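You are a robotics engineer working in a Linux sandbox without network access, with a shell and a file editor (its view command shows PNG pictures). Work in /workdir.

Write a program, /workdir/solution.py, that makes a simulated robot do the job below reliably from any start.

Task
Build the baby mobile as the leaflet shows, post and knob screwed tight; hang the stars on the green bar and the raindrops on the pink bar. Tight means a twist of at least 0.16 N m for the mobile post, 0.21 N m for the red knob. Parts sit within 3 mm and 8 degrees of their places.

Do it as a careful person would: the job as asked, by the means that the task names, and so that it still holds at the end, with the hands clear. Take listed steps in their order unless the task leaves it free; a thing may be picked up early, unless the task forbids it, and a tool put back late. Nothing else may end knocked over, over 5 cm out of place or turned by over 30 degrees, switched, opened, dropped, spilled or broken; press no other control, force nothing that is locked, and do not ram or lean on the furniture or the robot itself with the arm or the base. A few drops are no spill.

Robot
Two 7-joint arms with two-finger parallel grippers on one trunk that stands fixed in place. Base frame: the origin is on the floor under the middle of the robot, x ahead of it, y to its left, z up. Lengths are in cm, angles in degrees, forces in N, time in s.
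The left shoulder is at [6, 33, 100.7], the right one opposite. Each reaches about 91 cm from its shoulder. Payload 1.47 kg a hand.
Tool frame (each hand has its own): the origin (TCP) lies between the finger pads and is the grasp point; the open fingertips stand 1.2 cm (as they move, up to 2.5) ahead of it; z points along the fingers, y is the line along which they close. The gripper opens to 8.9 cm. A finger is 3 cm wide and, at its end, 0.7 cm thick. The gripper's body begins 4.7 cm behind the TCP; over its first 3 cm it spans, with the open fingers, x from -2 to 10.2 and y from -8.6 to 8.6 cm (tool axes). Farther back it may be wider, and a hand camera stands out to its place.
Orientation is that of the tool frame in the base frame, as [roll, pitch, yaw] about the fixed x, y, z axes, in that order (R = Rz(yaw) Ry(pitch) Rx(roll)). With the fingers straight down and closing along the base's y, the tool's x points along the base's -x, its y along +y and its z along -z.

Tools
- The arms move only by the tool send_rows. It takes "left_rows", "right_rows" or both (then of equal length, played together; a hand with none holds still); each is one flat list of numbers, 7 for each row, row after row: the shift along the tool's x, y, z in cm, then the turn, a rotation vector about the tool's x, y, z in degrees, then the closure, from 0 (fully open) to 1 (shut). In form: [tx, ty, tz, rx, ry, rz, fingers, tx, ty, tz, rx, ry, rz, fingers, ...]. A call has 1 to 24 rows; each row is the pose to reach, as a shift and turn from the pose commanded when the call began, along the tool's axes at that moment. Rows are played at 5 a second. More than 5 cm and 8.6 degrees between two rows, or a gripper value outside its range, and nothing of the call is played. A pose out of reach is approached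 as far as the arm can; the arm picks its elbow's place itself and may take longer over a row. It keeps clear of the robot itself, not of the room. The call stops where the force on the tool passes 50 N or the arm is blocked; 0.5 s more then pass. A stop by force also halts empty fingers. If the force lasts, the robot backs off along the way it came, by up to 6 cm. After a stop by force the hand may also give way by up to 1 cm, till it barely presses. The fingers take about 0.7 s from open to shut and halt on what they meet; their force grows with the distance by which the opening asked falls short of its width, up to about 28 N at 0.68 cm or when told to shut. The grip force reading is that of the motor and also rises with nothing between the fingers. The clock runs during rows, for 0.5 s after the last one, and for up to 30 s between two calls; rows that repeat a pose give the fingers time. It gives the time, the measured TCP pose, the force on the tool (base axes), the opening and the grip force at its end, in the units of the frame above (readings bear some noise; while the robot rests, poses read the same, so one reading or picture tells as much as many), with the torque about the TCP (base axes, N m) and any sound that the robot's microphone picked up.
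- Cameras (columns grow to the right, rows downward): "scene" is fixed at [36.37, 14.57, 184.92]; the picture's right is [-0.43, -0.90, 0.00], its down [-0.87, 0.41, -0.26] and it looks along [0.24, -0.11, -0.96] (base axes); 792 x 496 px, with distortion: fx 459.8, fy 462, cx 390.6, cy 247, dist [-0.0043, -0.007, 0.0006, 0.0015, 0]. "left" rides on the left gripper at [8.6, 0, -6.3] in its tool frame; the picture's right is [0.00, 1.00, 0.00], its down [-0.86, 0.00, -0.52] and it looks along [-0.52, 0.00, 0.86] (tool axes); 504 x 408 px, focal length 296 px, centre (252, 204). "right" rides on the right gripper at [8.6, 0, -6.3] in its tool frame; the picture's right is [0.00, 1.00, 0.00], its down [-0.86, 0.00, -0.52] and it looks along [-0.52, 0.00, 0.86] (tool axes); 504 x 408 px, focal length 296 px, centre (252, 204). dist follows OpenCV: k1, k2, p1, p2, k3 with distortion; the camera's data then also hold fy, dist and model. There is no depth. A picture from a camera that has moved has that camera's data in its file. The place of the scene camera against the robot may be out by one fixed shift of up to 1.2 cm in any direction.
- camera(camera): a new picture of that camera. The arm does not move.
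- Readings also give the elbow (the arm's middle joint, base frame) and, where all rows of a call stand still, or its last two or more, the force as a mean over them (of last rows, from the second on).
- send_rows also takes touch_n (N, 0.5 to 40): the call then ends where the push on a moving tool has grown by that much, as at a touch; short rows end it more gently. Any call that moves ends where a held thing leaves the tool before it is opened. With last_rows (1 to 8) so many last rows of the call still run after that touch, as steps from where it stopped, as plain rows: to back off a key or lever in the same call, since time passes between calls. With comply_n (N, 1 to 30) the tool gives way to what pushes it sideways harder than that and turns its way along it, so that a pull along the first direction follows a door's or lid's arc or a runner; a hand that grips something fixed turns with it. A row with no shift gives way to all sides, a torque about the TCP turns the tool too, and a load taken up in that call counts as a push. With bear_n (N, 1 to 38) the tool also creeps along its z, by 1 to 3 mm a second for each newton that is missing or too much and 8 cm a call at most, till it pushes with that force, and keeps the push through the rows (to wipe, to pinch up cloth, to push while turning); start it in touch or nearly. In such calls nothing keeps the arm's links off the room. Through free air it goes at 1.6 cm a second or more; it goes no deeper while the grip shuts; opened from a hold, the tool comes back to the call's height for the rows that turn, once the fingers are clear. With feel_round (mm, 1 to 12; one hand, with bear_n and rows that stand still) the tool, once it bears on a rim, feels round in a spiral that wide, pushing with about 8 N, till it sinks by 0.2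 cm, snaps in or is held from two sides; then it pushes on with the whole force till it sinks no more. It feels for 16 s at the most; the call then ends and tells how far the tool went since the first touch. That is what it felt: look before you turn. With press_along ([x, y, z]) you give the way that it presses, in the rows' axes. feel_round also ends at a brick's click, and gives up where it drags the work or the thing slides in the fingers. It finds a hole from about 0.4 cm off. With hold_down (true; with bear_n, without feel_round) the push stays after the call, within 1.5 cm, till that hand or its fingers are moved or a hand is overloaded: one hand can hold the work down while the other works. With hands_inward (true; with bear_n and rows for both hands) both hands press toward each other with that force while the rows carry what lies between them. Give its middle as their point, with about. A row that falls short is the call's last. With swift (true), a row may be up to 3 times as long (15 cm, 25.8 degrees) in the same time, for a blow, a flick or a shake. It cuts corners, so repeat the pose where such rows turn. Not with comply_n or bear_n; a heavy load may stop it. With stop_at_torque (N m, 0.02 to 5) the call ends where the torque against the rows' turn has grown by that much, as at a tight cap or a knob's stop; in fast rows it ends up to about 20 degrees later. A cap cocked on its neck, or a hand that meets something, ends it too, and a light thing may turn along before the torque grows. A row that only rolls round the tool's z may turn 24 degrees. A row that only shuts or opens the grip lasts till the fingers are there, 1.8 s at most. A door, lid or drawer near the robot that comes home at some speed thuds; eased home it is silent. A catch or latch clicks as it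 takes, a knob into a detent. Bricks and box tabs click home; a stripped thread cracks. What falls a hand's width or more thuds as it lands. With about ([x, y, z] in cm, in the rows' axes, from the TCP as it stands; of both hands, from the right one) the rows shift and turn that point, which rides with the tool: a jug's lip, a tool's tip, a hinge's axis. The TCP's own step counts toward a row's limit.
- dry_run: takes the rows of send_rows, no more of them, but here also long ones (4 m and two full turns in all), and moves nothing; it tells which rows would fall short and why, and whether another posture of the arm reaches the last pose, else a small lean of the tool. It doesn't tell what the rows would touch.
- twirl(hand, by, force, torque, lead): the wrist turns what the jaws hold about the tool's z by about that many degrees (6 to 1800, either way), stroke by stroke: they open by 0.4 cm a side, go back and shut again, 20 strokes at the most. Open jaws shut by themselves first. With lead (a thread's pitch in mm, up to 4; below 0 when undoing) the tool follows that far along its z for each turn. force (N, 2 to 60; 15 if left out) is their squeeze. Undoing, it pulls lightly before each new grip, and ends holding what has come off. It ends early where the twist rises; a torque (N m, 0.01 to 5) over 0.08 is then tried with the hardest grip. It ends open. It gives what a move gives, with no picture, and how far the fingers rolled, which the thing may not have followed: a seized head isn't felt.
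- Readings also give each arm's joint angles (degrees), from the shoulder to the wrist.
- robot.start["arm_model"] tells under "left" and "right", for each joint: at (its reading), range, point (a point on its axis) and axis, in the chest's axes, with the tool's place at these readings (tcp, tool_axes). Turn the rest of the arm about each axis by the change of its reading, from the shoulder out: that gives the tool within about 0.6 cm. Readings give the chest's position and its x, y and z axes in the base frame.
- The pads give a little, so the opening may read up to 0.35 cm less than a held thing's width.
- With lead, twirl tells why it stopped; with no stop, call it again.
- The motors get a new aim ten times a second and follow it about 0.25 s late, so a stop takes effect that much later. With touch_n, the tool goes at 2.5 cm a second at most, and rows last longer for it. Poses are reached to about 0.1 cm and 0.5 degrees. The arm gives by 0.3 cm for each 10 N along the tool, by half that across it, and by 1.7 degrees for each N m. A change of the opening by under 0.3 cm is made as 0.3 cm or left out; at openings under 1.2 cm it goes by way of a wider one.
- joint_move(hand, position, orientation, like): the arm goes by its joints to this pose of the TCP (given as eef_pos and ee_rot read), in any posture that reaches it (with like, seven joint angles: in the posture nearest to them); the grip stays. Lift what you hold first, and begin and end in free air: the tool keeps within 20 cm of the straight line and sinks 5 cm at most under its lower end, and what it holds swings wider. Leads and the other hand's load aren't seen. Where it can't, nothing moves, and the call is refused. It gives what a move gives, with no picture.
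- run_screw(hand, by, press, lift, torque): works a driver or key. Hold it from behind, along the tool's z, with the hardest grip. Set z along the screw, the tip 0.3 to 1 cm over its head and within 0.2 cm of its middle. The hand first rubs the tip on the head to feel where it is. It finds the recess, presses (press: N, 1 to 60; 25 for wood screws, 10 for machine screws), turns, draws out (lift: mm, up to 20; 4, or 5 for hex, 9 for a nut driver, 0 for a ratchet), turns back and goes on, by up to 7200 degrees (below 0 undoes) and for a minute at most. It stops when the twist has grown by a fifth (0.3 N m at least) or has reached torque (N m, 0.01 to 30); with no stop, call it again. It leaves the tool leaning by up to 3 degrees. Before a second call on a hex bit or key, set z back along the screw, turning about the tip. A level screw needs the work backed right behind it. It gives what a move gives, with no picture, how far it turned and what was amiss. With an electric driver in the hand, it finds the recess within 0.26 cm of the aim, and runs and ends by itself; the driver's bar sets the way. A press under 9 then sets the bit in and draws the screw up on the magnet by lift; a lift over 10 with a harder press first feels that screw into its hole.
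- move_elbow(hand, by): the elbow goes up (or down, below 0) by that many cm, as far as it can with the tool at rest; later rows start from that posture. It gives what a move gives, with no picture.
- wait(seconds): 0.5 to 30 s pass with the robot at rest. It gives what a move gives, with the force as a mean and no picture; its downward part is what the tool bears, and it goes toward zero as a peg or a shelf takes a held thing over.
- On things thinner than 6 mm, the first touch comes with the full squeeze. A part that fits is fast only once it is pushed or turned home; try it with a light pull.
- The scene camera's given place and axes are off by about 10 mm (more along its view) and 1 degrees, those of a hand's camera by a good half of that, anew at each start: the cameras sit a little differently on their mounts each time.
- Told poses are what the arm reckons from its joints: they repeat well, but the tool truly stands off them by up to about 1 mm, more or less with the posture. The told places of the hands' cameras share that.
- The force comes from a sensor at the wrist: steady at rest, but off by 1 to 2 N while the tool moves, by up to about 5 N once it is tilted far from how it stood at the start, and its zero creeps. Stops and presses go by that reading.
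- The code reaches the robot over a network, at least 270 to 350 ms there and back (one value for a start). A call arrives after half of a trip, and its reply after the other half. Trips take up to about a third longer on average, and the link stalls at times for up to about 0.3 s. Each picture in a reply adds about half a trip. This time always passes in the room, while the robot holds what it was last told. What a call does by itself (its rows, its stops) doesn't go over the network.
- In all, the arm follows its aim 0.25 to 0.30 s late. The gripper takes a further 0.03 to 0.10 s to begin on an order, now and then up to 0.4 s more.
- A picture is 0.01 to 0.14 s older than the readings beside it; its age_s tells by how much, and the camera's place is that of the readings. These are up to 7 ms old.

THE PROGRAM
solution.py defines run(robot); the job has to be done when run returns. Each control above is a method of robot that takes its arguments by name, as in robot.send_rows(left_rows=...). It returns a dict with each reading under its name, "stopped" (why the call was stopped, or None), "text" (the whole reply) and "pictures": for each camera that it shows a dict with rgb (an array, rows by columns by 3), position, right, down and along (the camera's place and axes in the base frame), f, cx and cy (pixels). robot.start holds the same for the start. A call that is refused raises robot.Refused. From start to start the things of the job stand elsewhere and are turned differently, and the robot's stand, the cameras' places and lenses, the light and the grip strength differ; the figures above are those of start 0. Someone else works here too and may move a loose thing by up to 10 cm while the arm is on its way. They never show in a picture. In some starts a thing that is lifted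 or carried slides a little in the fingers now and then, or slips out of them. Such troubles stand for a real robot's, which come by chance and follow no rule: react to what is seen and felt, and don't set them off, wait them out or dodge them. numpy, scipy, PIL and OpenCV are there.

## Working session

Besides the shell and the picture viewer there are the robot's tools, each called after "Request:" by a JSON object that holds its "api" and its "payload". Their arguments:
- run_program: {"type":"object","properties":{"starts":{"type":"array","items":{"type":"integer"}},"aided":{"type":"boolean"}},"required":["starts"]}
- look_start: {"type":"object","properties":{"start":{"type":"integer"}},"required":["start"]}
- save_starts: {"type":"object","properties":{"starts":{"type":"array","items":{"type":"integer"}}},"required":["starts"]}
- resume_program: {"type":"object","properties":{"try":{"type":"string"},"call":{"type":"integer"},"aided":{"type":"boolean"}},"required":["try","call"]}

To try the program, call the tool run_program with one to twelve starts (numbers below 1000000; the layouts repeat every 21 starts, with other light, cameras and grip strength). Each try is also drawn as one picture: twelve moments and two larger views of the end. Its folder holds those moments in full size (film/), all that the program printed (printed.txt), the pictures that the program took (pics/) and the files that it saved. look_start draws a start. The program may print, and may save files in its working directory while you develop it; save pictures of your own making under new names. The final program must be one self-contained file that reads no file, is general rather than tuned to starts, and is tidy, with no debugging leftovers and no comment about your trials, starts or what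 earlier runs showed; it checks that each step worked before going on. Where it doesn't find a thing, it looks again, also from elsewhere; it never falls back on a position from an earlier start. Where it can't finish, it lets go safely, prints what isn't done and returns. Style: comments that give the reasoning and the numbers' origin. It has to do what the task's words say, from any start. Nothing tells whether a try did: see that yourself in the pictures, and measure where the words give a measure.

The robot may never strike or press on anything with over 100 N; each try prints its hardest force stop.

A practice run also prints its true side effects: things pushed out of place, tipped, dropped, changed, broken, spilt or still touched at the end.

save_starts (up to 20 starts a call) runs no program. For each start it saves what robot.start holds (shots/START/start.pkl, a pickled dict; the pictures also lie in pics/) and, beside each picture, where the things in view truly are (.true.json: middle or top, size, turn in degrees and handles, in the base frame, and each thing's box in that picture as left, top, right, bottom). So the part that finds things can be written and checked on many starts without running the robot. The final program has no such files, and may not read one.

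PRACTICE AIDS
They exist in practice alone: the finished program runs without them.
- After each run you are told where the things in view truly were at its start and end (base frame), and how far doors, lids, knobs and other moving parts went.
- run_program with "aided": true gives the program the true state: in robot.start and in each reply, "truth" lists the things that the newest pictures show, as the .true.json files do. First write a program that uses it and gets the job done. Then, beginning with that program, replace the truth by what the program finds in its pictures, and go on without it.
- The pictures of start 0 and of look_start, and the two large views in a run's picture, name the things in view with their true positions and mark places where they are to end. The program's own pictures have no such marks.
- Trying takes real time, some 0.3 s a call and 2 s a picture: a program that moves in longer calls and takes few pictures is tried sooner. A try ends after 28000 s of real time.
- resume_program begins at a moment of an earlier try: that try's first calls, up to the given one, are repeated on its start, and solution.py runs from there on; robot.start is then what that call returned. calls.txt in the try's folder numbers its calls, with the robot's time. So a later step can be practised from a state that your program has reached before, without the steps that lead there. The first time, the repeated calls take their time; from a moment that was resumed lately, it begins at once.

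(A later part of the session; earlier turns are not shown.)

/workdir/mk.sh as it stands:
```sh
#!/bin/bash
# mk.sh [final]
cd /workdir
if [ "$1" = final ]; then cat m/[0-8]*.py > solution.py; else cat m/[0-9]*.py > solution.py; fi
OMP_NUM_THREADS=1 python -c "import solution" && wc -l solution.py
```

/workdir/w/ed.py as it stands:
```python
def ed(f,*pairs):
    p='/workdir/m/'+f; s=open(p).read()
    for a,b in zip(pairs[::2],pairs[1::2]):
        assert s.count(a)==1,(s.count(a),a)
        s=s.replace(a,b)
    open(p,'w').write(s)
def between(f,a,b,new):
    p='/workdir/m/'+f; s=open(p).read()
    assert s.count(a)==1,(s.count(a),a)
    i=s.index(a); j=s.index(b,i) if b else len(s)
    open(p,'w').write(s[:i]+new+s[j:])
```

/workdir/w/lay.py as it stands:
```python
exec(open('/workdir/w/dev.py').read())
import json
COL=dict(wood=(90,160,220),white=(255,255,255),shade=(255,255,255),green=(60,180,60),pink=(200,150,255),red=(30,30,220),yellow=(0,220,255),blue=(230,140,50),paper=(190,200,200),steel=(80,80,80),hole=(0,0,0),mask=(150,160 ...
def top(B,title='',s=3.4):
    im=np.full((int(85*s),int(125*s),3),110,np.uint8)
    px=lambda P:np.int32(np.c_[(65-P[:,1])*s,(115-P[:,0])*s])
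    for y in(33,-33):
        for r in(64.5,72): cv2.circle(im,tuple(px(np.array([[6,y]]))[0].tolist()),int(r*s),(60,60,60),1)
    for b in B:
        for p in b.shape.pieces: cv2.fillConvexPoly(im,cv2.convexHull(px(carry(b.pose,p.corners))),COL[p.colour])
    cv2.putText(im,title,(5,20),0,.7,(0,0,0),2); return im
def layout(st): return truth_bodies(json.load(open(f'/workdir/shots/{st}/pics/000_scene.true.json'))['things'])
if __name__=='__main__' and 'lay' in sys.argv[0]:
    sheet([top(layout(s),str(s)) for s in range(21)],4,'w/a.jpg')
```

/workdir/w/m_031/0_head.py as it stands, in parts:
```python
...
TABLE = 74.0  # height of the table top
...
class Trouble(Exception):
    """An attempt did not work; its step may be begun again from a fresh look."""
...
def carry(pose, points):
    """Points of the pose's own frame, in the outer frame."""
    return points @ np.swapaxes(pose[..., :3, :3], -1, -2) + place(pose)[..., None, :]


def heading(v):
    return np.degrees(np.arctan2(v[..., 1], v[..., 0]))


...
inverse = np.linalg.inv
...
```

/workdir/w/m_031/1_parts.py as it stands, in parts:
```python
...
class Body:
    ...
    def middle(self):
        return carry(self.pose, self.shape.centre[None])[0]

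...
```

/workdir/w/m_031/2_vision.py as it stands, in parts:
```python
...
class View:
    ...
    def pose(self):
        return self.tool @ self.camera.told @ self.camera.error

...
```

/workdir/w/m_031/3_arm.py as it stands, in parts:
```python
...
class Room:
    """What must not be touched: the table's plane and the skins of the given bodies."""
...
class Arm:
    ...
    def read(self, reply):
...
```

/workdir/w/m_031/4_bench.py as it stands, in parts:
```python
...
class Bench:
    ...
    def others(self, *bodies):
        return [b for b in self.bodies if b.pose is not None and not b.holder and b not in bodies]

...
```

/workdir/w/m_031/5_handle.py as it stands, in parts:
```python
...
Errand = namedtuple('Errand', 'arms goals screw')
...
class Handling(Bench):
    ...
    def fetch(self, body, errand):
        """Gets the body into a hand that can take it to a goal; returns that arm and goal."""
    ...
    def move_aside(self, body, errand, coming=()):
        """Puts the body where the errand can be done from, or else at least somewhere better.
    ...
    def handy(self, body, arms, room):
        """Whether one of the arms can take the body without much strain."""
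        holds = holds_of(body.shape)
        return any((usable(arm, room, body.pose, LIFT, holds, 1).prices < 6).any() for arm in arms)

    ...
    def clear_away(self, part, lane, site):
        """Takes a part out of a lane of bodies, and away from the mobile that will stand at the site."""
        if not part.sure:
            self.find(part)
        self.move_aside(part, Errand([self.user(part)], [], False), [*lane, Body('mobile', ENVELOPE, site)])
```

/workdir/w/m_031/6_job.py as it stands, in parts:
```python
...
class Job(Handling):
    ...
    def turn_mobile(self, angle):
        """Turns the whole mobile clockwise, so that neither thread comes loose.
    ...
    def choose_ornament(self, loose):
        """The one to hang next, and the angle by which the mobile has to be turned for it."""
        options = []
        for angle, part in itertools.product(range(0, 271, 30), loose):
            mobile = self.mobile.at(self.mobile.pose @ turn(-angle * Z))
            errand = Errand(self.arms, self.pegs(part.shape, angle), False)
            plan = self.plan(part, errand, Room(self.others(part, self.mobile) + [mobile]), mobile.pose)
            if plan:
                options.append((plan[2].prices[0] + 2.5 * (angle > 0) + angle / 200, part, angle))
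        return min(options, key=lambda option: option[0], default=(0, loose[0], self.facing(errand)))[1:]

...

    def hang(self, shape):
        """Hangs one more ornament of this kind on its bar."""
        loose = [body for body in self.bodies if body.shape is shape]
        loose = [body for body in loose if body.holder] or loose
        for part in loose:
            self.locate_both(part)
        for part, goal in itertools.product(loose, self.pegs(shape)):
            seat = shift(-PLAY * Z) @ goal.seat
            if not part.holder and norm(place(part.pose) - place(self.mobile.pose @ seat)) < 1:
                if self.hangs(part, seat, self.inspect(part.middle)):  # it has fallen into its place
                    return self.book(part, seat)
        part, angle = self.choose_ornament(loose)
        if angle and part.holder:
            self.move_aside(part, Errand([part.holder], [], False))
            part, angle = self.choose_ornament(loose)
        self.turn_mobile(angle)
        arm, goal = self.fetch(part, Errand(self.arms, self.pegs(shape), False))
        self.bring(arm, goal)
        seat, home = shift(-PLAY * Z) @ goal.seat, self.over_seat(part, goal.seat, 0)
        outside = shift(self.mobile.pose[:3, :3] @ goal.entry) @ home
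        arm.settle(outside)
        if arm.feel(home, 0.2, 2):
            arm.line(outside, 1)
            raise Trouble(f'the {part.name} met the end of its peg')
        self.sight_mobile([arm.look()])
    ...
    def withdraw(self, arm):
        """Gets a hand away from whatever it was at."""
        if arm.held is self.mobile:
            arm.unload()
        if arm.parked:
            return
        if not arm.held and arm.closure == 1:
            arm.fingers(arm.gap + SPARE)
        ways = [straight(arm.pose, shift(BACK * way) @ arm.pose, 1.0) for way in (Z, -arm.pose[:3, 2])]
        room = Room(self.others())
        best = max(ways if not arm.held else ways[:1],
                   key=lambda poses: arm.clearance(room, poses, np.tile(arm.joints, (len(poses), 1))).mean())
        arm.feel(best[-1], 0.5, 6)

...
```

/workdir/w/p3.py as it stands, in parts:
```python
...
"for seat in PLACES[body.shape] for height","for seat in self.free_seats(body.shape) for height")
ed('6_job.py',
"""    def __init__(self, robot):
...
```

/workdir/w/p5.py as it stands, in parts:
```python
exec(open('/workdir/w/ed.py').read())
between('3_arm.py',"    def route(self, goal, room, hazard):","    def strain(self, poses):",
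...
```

```bash
cd /workdir; export OMP_NUM_THREADS=1; cat > /tmp/e.py <<'EOF'
exec(open('/workdir/w/ed.py').read())
between('6_job.py','''        return min(options, key=lambda option: option[0], default=(0, loose[0], self.facing''','    def hang(self, shape):','''        return min(options, key=lambda option: option[0], default=(0, loose[0], None))[1:]

    def prepare(self, loose):
        """Turns the mobile, and if need be moves an ornament, so that one can be hung; returns it."""
        for _ in range(6):
            part, angle = self.choose_ornament(loose)
            if angle == 0 or angle and not part.holder:
                self.turn_mobile(angle)
                return part
            if part.holder:
                self.move_aside(part, Errand([part.holder], [], False))
                continue
            if not self.handy(part, self.arms, Room(self.others(part))):
                # Midway between two bars, a hand has the most room to get at it.
                self.turn_mobile((45 - heading(carry(inverse(self.mobile.pose), part.middle[None])[0])) % 90)
            self.clear_away(part, [], self.mobile.pose)
        raise Trouble(f'there is no way to hang the {part.name}')

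''')
between('6_job.py','''        part, angle = self.choose_ornament(loose)
        if angle and part.holder:''','        arm, goal = self.fetch(part, Errand(self.arms, self.pegs','''        part = self.prepare(loose)
''')
ed('6_job.py','''"""The one to hang next, and the angle by which the mobile has to be turned for it."""''','''"""The one to hang next, and by how much to turn the mobile for it; None if no turn helps."""''',
'''        if arm.parked:
            return
''','''        if arm.pose[2, 3] > TABLE + 33 or arm.parked:  # well over the finished mobile
            return
''')
EOF
python /tmp/e.py; ./mk.sh
(timeout 570 python w/last.py 0 21 > w/last_a.txt 2>&1 &); timeout 570 python w/last.py 21 42 > w/last_b.txt 2>&1; sleep 20; cat w/last_?.txt | grep -vE "^Trying" | grep -E "BAD|aside|push|TROUBLE|Error" | cut -c1-360; cat w/last_?.txt | grep -c ^OK
```

```text
2377 solution.py
BAD 0 at [66. -3.] d9 rest 1 cpu 41: turn 42;   TROUBLE hang the raindrop is out of reach ['prepare', 'clear_away', 'move_aside', 'free'];   TROUBLE hang the raindrop is out of reach ['prepare', 'clear_away', 'move_aside', 'free'];   TROUBLE hang the raindrop is out of reach ['prepare', 'clear_away', 'move_aside', 'free']
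OK  10 at [60. 24.] d10 rest 1 cpu 50: push raindrop [60 24]; turn 120; turn 120;   TROUBLE hang the left arm has no free way ['bring', 'go', 'travel'];   slow hang 35
OK  22 at [68. -2.] d11 rest 0 cpu 16: turn 29; aside raindrop r [ 62 -22] 0; turn 90
OK  30 at [59. -5.] d10 rest 1 cpu 17: aside raindrop l [ 60 -22] 1; turn 120; turn 120
BAD 35 at [67. -7.] d13 rest 1 cpu 34: turn 11;   TROUBLE hang the raindrop is out of reach ['prepare', 'clear_away', 'move_aside', 'free'];   TROUBLE hang the raindrop is out of reach ['prepare', 'clear_away', 'move_aside', 'free'];   TROUBLE hang the raindrop is out of reach ['prepare', 'clear_away', 'move_aside', 'free']
OK  40 at [69. -4.] d13 rest 1 cpu 50: turn 83; push raindrop [69 -4]; turn 20; push raindrop [64 -4]; turn 27; push raindrop [59 -5]; turn 90; turn 90;   slow hang 50
40
```

```bash
cd /workdir; export OMP_NUM_THREADS=1; (python w/mock.py 0 1 2 3 4 5 6 7 8 9 > w/mock_a.txt 2>&1 &) ; python w/mock.py 10 11 12 13 14 15 16 17 18 19 20 > w/mock_b.txt 2>&1; cat w/mock_a.txt w/mock_b.txt | cut -c1-330
```

```text
Still running in the background as job /tmp/bash_jobs.1000/923750b09956 (pid 9876).
```

```bash
cd /workdir; cat m/2_vision.py
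```

```text
# ---------------------------------------------------------------- pictures

# Hue (middle, half-width) and the saturation at which a colour starts and is sure, once the table
# has been balanced to grey. Pink is washed out to pale lilac where the light glances off it.
HUES = {'wood': (34, 13, 0.22, 0.38), 'yellow': (50, 9, 0.30, 0.50), 'green': (120, 30, 0.15, 0.35),
        'blue': (205, 20, 0.22, 0.42), 'pink': (325, 26, 0.08, 0.25), 'red': (2, 11, 0.35, 0.58)}


def tint(colour, rgb):
    """How much each pixel looks like that colour, from 0 to 1; the table is (1, 1, 1)."""
    hue, saturation, value = np.moveaxis(cv2.cvtColor(rgb, cv2.COLOR_RGB2HSV), -1, 0)
    if colour in HUES:
        middle, width, faint, sure = HUES[colour]
        return (ramp(np.abs(wrap(hue - middle)), width + 5, width - 3)
                * ramp(saturation, faint, sure) * ramp(value, 0.1, 0.25))
    if colour == 'ink':
        return ramp(saturation, 0.25, 0.45)
    if colour == 'black':
        return ramp(value, 0.7, 0.3)
    if colour == 'grey':
        return ramp(saturation, 0.2, 0.1) * ramp(value, 0.3, 0.5) * ramp(value, 1.45, 1.25)
    # Upright paper catches less light than the white drum's top.
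    return ramp(saturation, 0.3, 0.2) * ramp(value, 1.03, 1.2 if colour == 'paper' else 1.4)


def in_work_area(points, nearest=40, farthest=115, spread=72):
    """Whether points lie in the sector ahead of the robot where its table can be."""
    distance = norm(points[..., :2])
    return (distance > nearest) & (distance < farthest) & (np.abs(heading(points)) < spread)


class Camera:
    """A camera's pose in the frame that carries it: as told, and a correction that is fitted."""

    def __init__(self, picture, carrier=np.eye(4)):
        self.told = inverse(carrier) @ frame(picture['along'], picture['right'], picture['position'])
        self.error = np.eye(4)


class View:
    """One picture, with the pose of the tool that took it and that tool's fingers."""

    def __init__(self, picture, camera, tool=np.eye(4), fingers=()):
        self.camera, self.tool, self.fingers = camera, tool, list(fingers)
        self.matrix = np.array([[picture['f'], 0, picture['cx'] - 0.5],
                                [0, picture.get('fy', picture['f']), picture['cy'] - 0.5], [0, 0, 1]])
        self.rgb = picture['rgb'].astype(np.float32)
        if 'dist' in picture:
            self.rgb = cv2.undistort(self.rgb, self.matrix, np.asarray(picture['dist']))
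        self.size = np.array(self.rgb.shape[1::-1])
        self.rgb /= np.float32(self.table_colour())

    def without_fingers(self):
        view = copy.copy(self)
        view.fingers = []
        return view

    def table_colour(self):
        """The grey table shows this picture's colour cast and exposure."""
        pixels = np.mgrid[:self.size[0]:4, :self.size[1]:4].reshape(2, -1).T
        rays, eye = self.rays(pixels) @ self.pose[:3, :3].T, place(self.pose)
        spots = eye + rays * ((TABLE - eye[2]) / np.minimum(rays[:, 2:], -1e-3))
        on_table = in_work_area(spots, 58, 95, 55)
        colours = self.rgb[pixels[:, 1], pixels[:, 0]][on_table if on_table.mean() > 0.1 else ...]
        colours = np.vstack([colours[colours.min(1) > 45], (128, 128, 128)])
        hues, cast = colours / colours.mean(1, keepdims=True), np.ones(3)
        for spread in (0.25, 0.12, 0.06):
            distance = norm(hues - cast)
            grey = distance <= max(spread, distance.min())
            cast = np.median(hues[grey], 0)
        return cast * np.median(colours[grey].mean(1))

    @property
    def pose(self):
        return self.tool @ self.camera.told @ self.camera.error

    def pixels(self, local):
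        """Pixels of points in the camera's frame; those behind it land outside the picture."""
        scaled = local / np.maximum(local[..., 2:], 1e-3)
        return np.where(local[..., 2:] > 1, (scaled @ self.matrix.T)[..., :2], -1e4)

    def project(self, points):
        return self.pixels(carry(inverse(self.pose), points))

    def rays(self, pixels):
        """Rays in the camera's frame, each of depth 1."""
        return np.c_[pixels, np.ones(len(pixels))] @ inverse(self.matrix).T

    def inside(self, pixels, border=5):
        return ((pixels > border) & (pixels < self.size - 1 - border)).all(-1)

    def sample(self, layer, points):
        """A layer's values at the points' pixels; zero outside the picture."""
        column, row = np.moveaxis(np.clip(self.project(points) + 1.5, 0, self.size + 1).astype(int), -1, 0)
        return np.pad(layer, 1)[row, column]

    def uncovered(self, bodies):
        """1 for the pixels that show neither these bodies nor the fingers."""
        layer = np.ones(self.rgb.shape[:2], np.float32)
        for body in (*bodies, *self.fingers):
            for piece in body.shape.pieces:
                local = carry(inverse(self.pose) @ body.seen_from(self), piece.corners)
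                if local[:, 2].max() > 1.5:
                    pixels = self.pixels(np.maximum(local, (-np.inf, -np.inf, 1.5)))
                    cv2.fillConvexPoly(layer, cv2.convexHull(np.int32(pixels + 0.5)), 0)
        return layer

    def cast(self, pixels, bodies):
        """Depth and colour of the first piece along each pixel's ray."""
        rays = self.rays(pixels)
        depth, colour = np.full(len(rays), np.inf), np.full(len(rays), '', 'U8')
        for body in (*bodies, *self.fingers):
            to_body = inverse(body.seen_from(self)) @ self.pose
            eye, ways = place(to_body), rays @ to_body[:3, :3].T
            lines = unit(ways)

            def passing(solid):
                offset = solid.centre - eye
                return np.flatnonzero(offset @ offset - (lines @ offset) ** 2 < solid.radius ** 2)

            for piece in body.shape.pieces if len(passing(body.shape)) else ():
                near = passing(piece)
                slope = ways[near] @ piece.planes[:, :3].T + 1e-12
                reach = -(piece.planes[:, :3] @ eye + piece.planes[:, 3]) / slope
                enter = np.where(slope < 0, reach, 0).max(1)
                hit = (enter < np.where(slope > 0, reach, np.inf).min(1)) & (enter < depth[near])
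                depth[near[hit]], colour[near[hit]] = enter[hit], piece.colour
        return depth, colour


# ---------------------------------------------------------------- fitting outlines to edges

class Outline:
    """Points of a body's outline that a view should show, each with the colours on its two sides."""

    def __init__(self, view, body, others):
        self.view, self.body = view, body
        edges, colours = body.shape.edges, body.shape.edge_colours
        eye = np.r_[place(inverse(body.seen_from(view)) @ view.pose), 1]
        rim = ((edges[:, 9:13] @ eye > 0) != (edges[:, 13:17] @ eye > 0)) & (colours != 'mask')
        self.edges, inner = edges[rim], colours[rim]
        local, pixels, normals = self.projected()
        keep = np.flatnonzero(view.inside(pixels))
        keep = keep[thin(np.c_[pixels[keep], np.round(normals[keep]) * 2.5], 2.5)]
        depth, outer = view.cast(pixels[keep] + 1.5 * normals[keep], [body, *others])
        shown = (depth > local[keep, 2] - 0.3) & (outer != inner[keep]) & (outer != 'mask')
        self.edges, self.inner, self.outer = self.edges[keep[shown]], inner[keep[shown]], outer[shown]

    def projected(self):
        """The points in the camera's frame, their pixels, and their outward normals in the picture."""
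        pose = inverse(self.view.pose) @ self.body.seen_from(self.view)
        local = carry(pose, self.edges[:, :3])
        across = np.cross(local, self.edges[:, 3:6] @ pose[:3, :3].T)
        across *= np.sign(np.sum(across * (local - carry(pose, self.edges[:, 6:9])), 1))[:, None]
        return local, self.view.pixels(local), unit(across[:, :2])

    def search(self, reach):
        """Looks for each point's edge within reach (cm) along its normal.

        Returns the points, normals, offsets in pixels, and how convincing each edge is (0 to 1).
        """
        local, pixels, normals = self.projected()
        step = np.maximum(reach * self.view.matrix[0, 0] / np.maximum(local[:, 2], 1) / 12, 0.5)
        along = np.arange(-16, 17) * step[:, None]
        spots = (pixels[:, None] + along[..., None] * normals[:, None]).astype(np.float32)
        rgb = cv2.remap(self.view.rgb, spots[..., 0], spots[..., 1], cv2.INTER_LINEAR,
                        borderMode=cv2.BORDER_REPLICATE)
        # Shading darkens a part's side and the table at its foot, so hue tells more than brightness.
        hues = 1.5 * rgb / (rgb.mean(-1, keepdims=True) + 0.5)
        signal = np.where(np.isin(self.inner, list(HUES))[:, None, None], hues, rgb)
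        change = norm(signal[:, 5:-3] - signal[:, 3:-5])
        # The right edge has the part's colour on its inner side only; a hole, on its outer side.
        fits = np.full(change.shape, 0.7)
        for colour in {*self.inner, *self.outer} & {*HUES, 'white', 'paper', 'black'}:
            score = tint(colour, rgb)
            drop = score[:, :-8] - score[:, 8:]
            fits[self.inner == colour] = drop[self.inner == colour]
            mouth = (self.inner == 'hole') & (self.outer == colour)
            fits[mouth] = 0.5 - 0.5 * drop[mouth]
        merit = np.sqrt(change) * (np.maximum(fits, 0) + 0.15)
        best = (merit * (1 - 0.5 * np.linspace(-1, 1, 25) ** 2)).argmax(1)
        rows = np.arange(len(best))
        window = np.clip(best[:, None] + np.arange(-2, 3), 0, 24)
        weights = change[rows[:, None], window] ** 4 + 1e-12
        offset = ((weights * window).sum(1) / weights.sum(1) - 12) * step
        return local, normals, offset, ramp(merit[rows, best], 0.05, 0.25)


class Fit(namedtuple('Fit', 'body good bad rough')):
    """A fitted body, and how many of its outline points do and do not lie on an edge.

    rough: the mean square of their distances from the edges, each cut off at 1.4 mm.
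    """

    @property
    def support(self):
        return self.good / (self.good + self.bad + 5)

    @property
    def worth(self):
        """For comparing fits of one thing: few misses tell more than many hits."""
        return self.good ** 0.5 * self.support ** 3


# How far a pose may well be off: three shifts, and three turns about the body's middle.
FIXED = (1e-4,) * 6
LEVEL = (1, 1, 1e-4, 1e-4, 1e-4, 15)  # on the table, as it lay before
LYING = (1, 1, 0.1, 0.7, 0.7, 15)     # on the table
LEANING = (1.5, 1.5, 1, 12, 12, 15)   # on some other part
GRIPPED = (0.6, 0.1, 0.5, 2, 8, 2)    # between the pads, in the tool's axes
STANDING = (1, 1, 0.1, 0.3, 0.3, 10)  # the mobile
UPRIGHT = (1, 1, 0.3, 0.3, 0.3, 1)    # a screw on its stud


def fit(bodies, slacks, views, others=(), reaches=(1.2, 0.6, 0.3, 0.15), camera=None):
    """Moves the bodies' outlines onto the edges in the views, by robust least squares.

    Returns a Fit for each body and leaves the given ones as they are. A camera that is given
    has its error fitted too.
    """
    first, bodies = bodies, [body.at(body.pose) for body in bodies]
    slack = np.r_[np.ravel(slacks), (0.6, 0.6, 0.6, 0.7, 0.7, 0.7) if camera else FIXED]
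    for reach in reaches:
        outlines = [(k, Outline(view, body, [b for b in (*bodies, *others) if b is not body]))
                    for k, body in enumerate(bodies) for view in views]
        for _ in range(3):
            pairs = [(b.middle - a.middle, b.pose @ inverse(a.pose)) for a, b in zip(first, bodies)]
            error = camera.error if camera else np.eye(4)
            moved = np.concatenate([np.r_[offset, rotation_vector(turned)]
                                    for offset, turned in pairs + [(place(error), error)]])
            matrix, vector = np.diag(slack ** -2.0), -moved / slack ** 2
            good, bad, rough = np.zeros((3, len(bodies)))
            for k, outline in outlines:
                if not len(outline.edges):
                    continue
                view, body = outline.view, bodies[k]
                local, normals, offset, merit = outline.search(reach)
                scale = view.matrix[0, 0] / np.maximum(local[:, 2], 1)
                pull = np.c_[normals, -np.sum(normals * local[:, :2], 1) / local[:, 2]] * scale[:, None]
                to_camera = inverse(view.pose) @ body.seen_from(view) @ inverse(body.pose)
                lever = local - carry(to_camera, body.middle[None])
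                rows = np.zeros((len(local), len(slack)))
                rows[:, 6 * k:6 * k + 3] = pull @ to_camera[:3, :3]
                rows[:, 6 * k + 3:6 * k + 6] = np.radians(np.cross(lever, pull) @ to_camera[:3, :3])
                rows[:, -6:] = -np.c_[pull, np.radians(np.cross(local, pull))]
                # Neighbouring points share their errors, so each counts as if it were 2 px off.
                spread = 0.7 + 0.35 * reach * scale
                weight = merit / (1 + (offset / spread) ** 2) ** 2 / (1.3 + spread) ** 2
                matrix += rows.T @ (rows * weight[:, None])
                vector += rows.T @ (offset * weight)
                agree = merit * ramp(np.abs(offset) - 0.04 * scale, 2.0, 1.0)
                good[k] += agree.sum()
                bad[k] += (1 - agree).sum()
                rough[k] += np.minimum((offset / scale) ** 2, 0.02).sum()
            steps = np.linalg.solve(matrix, vector).reshape(-1, 6)
            for body, step in zip(bodies, steps):
                body.pose = shift(step[:3]) @ swing(body.pose, body.middle, step[3:])
            if camera:
                camera.error = camera.error @ shift(steps[-1, :3]) @ turn(steps[-1, 3:])
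    return [Fit(*values) for values in zip(bodies, good, bad, (rough + 0.02) / (good + bad + 1))]


def refit(body, views, others, reaches=(1.2, 0.6, 0.3, 0.15)):
    """Fits a loose body flat on the table, or on something else if the edges clearly say so."""
    flat = body.laid_flat()
    result, = fit([flat], [LYING], views, others, reaches)
    if result.support < 0.9 and abs(flat.middle[2] - body.middle[2]) > 0.2:
        raised, = fit([body], [LYING], views, others, reaches)
        result = raised if raised.worth > 1.1 * result.worth else result
    if result.support < 0.9 and len(views) > 1:
        leaning, = fit([body], [LEANING], views, others, (2.0, *reaches))
        if leaning.worth > 1.25 * result.worth and leaning.support > 0.7 and leaning.body.height > -0.25:
            return leaning
    return result


def hole_shown(view, poses):
    """For poses of the knob: above 0 if the view shows its hole there, below 0 if it fails to.

    The hole is 70 to 90 % darker than the face round it; shading alone makes 20 % at the most.
    """
    ring = SPINS[::3, :3, 0]
    points = carry(poses, np.vstack([0.25 * ring, 0.85 * ring]) - 1.4 * Z)
    facing = np.sum(unit(place(poses) - place(view.pose)) * poses[:, :3, 2], 1)
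    red = view.sample(view.rgb[..., 0], points)
    dark = 1 - red[:, :8].min(1) / (np.median(red[:, 8:], 1) + 1e-3)
    in_sight = view.sample(tint('red', view.rgb), points[:, 8:]).mean(1) ** 2
    return ramp(facing, 0.2, 0.5) * in_sight * (dark - 0.35)


def way_up(result, before, views, others):
    """Settles on which side a fitted knob lies, given its pose before; other Fits pass as they are.

    It is nearly a ball. So its hole narrows the choice, and then the least rough outline wins.
    """
    if result is None or result.body.shape is not KNOB:
        return result
    knob, axis = result.body, Z if before is None else before[:3, 2]
    poses = np.vstack([(SPINS if abs(rest[2, 2]) < 0.9 else SAME) @ rest for rest in KNOB.rests])
    poses = shift(knob.middle * (X + Y) + (TABLE + knob.height * (knob.height > 1)) * Z) @ poses
    shown = sum(hole_shown(view, poses) for view in views)
    # The outlines differ by 1 mm, which is under a pixel from more than 30 cm away.
    near = [view for view in views if norm(place(view.pose) - knob.middle) < 30]
    fits = [fit([knob.at(pose)], [(1, 1, 0.3, 0.7, 0.7, 15)], near or views, others, (0.4, 0.2))[0]
            for pose in poses[shown > shown.max() - 0.1]]
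    habit = 0.8 if near else 0.1
    best = min(fits, key=lambda each: each.rough * (habit if each.body.pose[:3, 2] @ axis > 0.94 else 1))
    return refit(best.body, views, others, (0.3, 0.15))


# ---------------------------------------------------------------- finding things

def probes(shape, rest):
    """Points on the top of a resting shape, and points on the table around it."""
    skin = carry(rest, np.vstack([0.85 * p.skin + 0.15 * p.centre for p in shape.pieces
                                  if p.colour == shape.colour]))
    inner = skin[skin[:, 2] > 0.3 * skin[:, 2].max()]
    footprint = carry(rest, shape.skin) * (X + Y)
    cell = max(0.7, shape.radius / 8)
    around = grid(shape.radius + 2 * cell, 0.4)
    outer = around[np.abs(cKDTree(footprint).query(around)[0] - 1.3 * cell) < 0.2]
    return inner[thin(inner, cell)], outer[thin(outer, 1.5 * cell)] + 0.5 * Z


def guesses(view, shape, others, spots):
    """(score, pose) for ways the shape may lie on the spots: its colour on it, grey round it."""
    shown = view.uncovered(others)
    own, grey = tint(shape.colour, view.rgb) * shown, tint('grey', view.rgb) * shown
    if shape.colour == 'wood':  # the parts are brighter than the table, the furniture's legs darker
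        own *= ramp(view.rgb.max(-1), 0.2, 1.0)
    spots = spots[thin(spots, max(0.6, shape.radius / 12))]
    found = []
    for rest in shape.rests:
        inner, outer = probes(shape, rest)
        cross = carry(rest, shape.centre[None]) + 0.9 * np.array([X, Y, -X, -Y, 0 * Z])
        ring = carry(SPINS, np.array([(shape.radius + 1.5) * X]))[:, 0]
        near = spots[view.sample(own, spots[:, None] + cross).max(1) > 0.3]
        near = near[view.sample(grey, near[:, None] + ring).mean(1) > 0.12]
        upright = len(shape.twins) > 2 and abs(rest[2, 2]) > 0.9
        yaws = turns(Z, [0] if upright else np.arange(0, 360, np.clip(100 / shape.radius, 6, 30)))
        scores = np.array([
            view.sample(1.5 * own - 0.5 * shown, near[:, None] + carry(yaw, inner)).mean(1)
            + view.sample(0.5 * grey - own, near[:, None] + carry(yaw, outer)).mean(1) for yaw in yaws])
        for _ in range(3 if len(near) else 0):
            j, i = np.unravel_index(scores.argmax(), scores.shape)
            found.append((scores[j, i], shift(near[i]) @ yaws[j] @ rest))
            scores[np.ix_(yaws[:, 0, :2] @ yaws[j, 0, :2] > 0, norm(near - near[i]) < shape.radius)] = -1
    return found


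def leaflet_guesses(view, shape, others, spots):
    """Its paper is as pale as the robot's arms, so the leaflet is known by its printed pictures."""
    def on_sheet(*rows):  # (height, places across), read off a picture of it
        return np.array([(x, (z - 0.3) * LEAN, z) for z, xs in rows for x in xs])

    printed = on_sheet((19, (-17, -13)), (12.6, (-15, -5, 5, 15)), (9.7, (-15, -5, 5, 15)),
                       (6.3, (-10,)), (4.2, (9, 11)), (2.3, (-10,)))
    blank = on_sheet((2, (-19, -15, -4, 0, 4, 16, 19)), (5.5, (-19, -15, -4, 16, 19)))
    paper, grey = tint('paper', view.rgb) * view.uncovered(others), tint('grey', view.rgb)
    ink = cv2.dilate(tint('ink', view.rgb), np.ones((5, 5), np.uint8))
    spots = spots[thin(spots, 1.0)]
    spots = spots[view.sample(paper, spots + 3 * Z) > 0.2]
    if not len(spots):
        return []
    poses = (shift(spots)[:, None] @ turns(Z, range(-160, -10, 3))).reshape(-1, 4, 4)
    scores = (view.sample(ink, carry(poses, printed)).mean(1)
              * view.sample(paper * (1 - ink), carry(poses, blank)).mean(1)
              * view.sample(grey, carry(poses, np.outer(range(-18, 19, 6), X) - 2 * Y)).mean(1))
    return [(scores.max() ** (1 / 3), poses[scores.argmax()])]


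def locate(body, views, others, spots):
    """The best Fit of the body on any of the spots, or None if it is not in the views."""
    guess = leaflet_guesses if body.shape is LEAFLET else guesses
    found = [each for view in views for each in guess(view, body.shape, others, spots)]
    found.sort(key=lambda each: -each[0])
    best, most, rests = None, 0, []
    reaches = (max(1.2, body.shape.radius / 8), 1.0, 0.5, 0.15)
    for score, pose in found:
        rests.append(body.shape.rest_of(pose))
        if score > max(0.3, 0.6 * found[0][0]) and rests.count(rests[-1]) <= 4:
            result = refit(body.at(pose), views, others, reaches)
            # Some rests differ only in a hole or notch; the usual one wins unless the edges object.
            worth = result.worth * score ** 0.5 * (1 if rests[-1] else 1.1)
            known = any(b.shape is body.shape and norm(b.middle - result.body.middle) < 2 for b in others)
            if result.support > 0.45 and worth > most and not known:
                best, most = result, worth
    return way_up(best, body.pose, views, others)


def table_sides(view, points):
    """Half-planes (a, b, c), with a x + b y + c < 0 on the table that the points rest on.

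    Its top measures 130 x 72 cm. Each pair of sides is tried at every place round the points, and
    only what lies between all the well-marked pairs counts as table.
    """
    rgb = cv2.GaussianBlur(view.rgb, (0, 0), 0.8)

    def pairs(normal, width):
        along, across = points @ normal, points @ np.cross(Z, normal)
        offsets = np.arange(along.max() - width, along.min(), 0.4)
        line = np.outer(np.linspace(across.min(), across.max(), 60), np.cross(Z, normal)) + TABLE * Z
        marks = np.zeros(len(offsets))
        for side, outward in ((offsets, -0.8), (offsets + width, 0.8)) if len(offsets) else ():
            inner, outer, deep = (np.dstack([view.sample(rgb[..., c], line + np.outer(side + step, normal)[:, None])
                                             for c in range(3)]) for step in (-outward, outward, -4 * outward))
            step = norm(inner - outer) - norm(inner - deep)  # the table itself is plain
            marks += (ramp(step, 0.02, 0.2) * tint('grey', inner) * outer.any(-1)).mean(1)
        return [(mark, [np.r_[-normal[:2], offset], np.r_[normal[:2], -offset - width]])
                for mark, offset in zip(marks, offsets)]

    def well_marked(found):
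        best = max(mark for mark, _ in found)
        return np.vstack([sides for mark, sides in found if mark >= 0.9 * best - 0.08])

    long_sides = well_marked([pair for yaw in range(-60, 61) for pair in pairs(toward(yaw), 72)])
    return np.vstack([long_sides, well_marked(pairs(toward(heading(long_sides[1::2].mean(0)) + 90), 130))])
```

```bash
cd /workdir; cat w/mock_a.txt w/mock_b.txt | cut -c1-330; echo '{"views":1}' > w/cfg.json; ./mk.sh; df -h /workdir | tail -1; du -sh runs
```

```text
#0 cpu 53 rows 1395: aside knob l [62 48] 0; aside post l [60 55] 0; turn 60; turn 90; turn 90; turn 90; turn 90; turn 90
#1 cpu 68 rows 1285: aside post l [62 55] 0; aside knob l [65 30] 0; turn 90; turn 90; turn 90; turn 90
#2 cpu 73 rows 1601: aside green bar l [65 45] 0; aside pink bar l [65 52] 0; aside post l [68 38] 0; foot [65 18]; aside knob l [75 42] 0; aside drum l [68 -8] 0; turn 90; turn 90; turn 90; turn 90; turn 90; turn 90
#3 cpu 78 rows 1441: foot [55 -3]; aside post r [62 22] 1; aside post l [65 30] 0;   slow screw 25; turn 90; turn 90; turn 90; turn 90; turn 90; turn 90
#4 cpu 73 rows 1593: aside green bar l [65 40] 0; aside pink bar l [65 32] 0; aside post l [65 48] 0; foot [62  9]; aside knob l [65 25] 0; aside knob l [65 35] 0; turn 30; turn 90; turn 90; turn 90; turn 90; turn 90
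#5 cpu 67 rows 1431: aside raindrop r [ 65 -35] 0; aside post l [60 55] 1; aside post l [60 55] 0; turn 90; turn 90; turn 90; turn 90; turn 90; turn 90
#6 cpu 60 rows 1604: foot [62  9]; push pink bar [88 13]; aside pink bar l [58 52] 0; aside post l [65 35] 0; aside knob l [58 35] 0; turn 90; turn 90; turn 90; turn 90; turn 90; turn 90
#7 cpu 58 rows 1336: aside post l [65 42] 0; foot [57 -0]; turn 105; turn 105; turn 90; turn 90; turn 90
#8 cpu 66 rows 1672: aside green bar l [60 28] 0; aside drum l [62 38] 0; foot [57  0]; push pink bar [80 10]; aside post r [62 20] 0; aside knob l [62 28] 0; turn 90; turn 90; turn 90; turn 90; turn 90; turn 90
#9 cpu 53 rows 1380: foot [60  5]; aside knob l [62 50] 0; aside post l [58 58] 0; turn 90; turn 150; turn 90; turn 90; turn 90
#10 cpu 75 rows 1125: aside star l [50 70] 0; aside raindrop l [40 70] 0; aside post l [55 60] 0; turn 90; turn 90
#11 cpu 74 rows 1590: aside green bar l [60 45] 0; foot [56 -1]; aside post l [60 52] 1; aside post l [60 52] 0; aside knob l [62 25] 0; turn 60; turn 90; turn 90; turn 90; turn 90; turn 90
#12 cpu 61 rows 1508: aside green bar l [62 45] 0; aside pink bar l [62 52] 0; foot [64 15]; aside post l [62 35] 0; turn 30; turn 90; turn 90; turn 90; turn 90; turn 90
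#13 cpu 64 rows 1526: aside green bar l [62 32] 0; aside pink bar l [62 40] 0; foot [59  3]; aside knob r [62 25] 0; aside post r [62 18] 0; turn 30; turn 90; turn 90; turn 90; turn 90; turn 90
#14 cpu 69 rows 1607: aside green bar l [62 28] 0; aside post l [62 35] 0; foot [58  2]; aside pink bar l [65 42] 0; aside drum r [62 20] 0; turn 90; turn 90; turn 90; turn 90; turn 90; turn 90
#15 cpu 70 rows 1494: foot [61  7]; aside pink bar l [65 38] 0; aside drum l [72 35] 0; aside post l [72 45] 0; turn 60; turn 90; turn 90; turn 90; turn 90; turn 90
#16 cpu 46 rows 1388: foot [59  3]; aside post l [62 50] 0; turn 60; turn 90; turn 90; turn 90; turn 90; turn 90
#17 cpu 64 rows 1429: aside post l [60 55] 1; aside post l [60 55] 0; aside knob l [65 32] 0; turn 60; turn 90; turn 90; turn 90; turn 90; turn 90
#18 cpu 77 rows 1332: foot [59  3]; aside post l [62 50] 1; aside post l [60 52] 0; aside knob l [65 30] 0; turn 90; turn 90; turn 90; turn 90
#19 cpu 68 rows 1338: aside post l [58 58] 0; foot [60  5]; aside knob l [65 32] 0; turn 60; turn 90; turn 90; turn 90
#20 cpu 62 rows 1477: foot [61  7]; aside post l [55 48] 0; aside knob l [65 35] 0; turn 90; turn 90; turn 90; turn 90; turn 90; turn 90
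2377 solution.py
/dev/vda        252G   29G   53G  36% /
28G	runs
```

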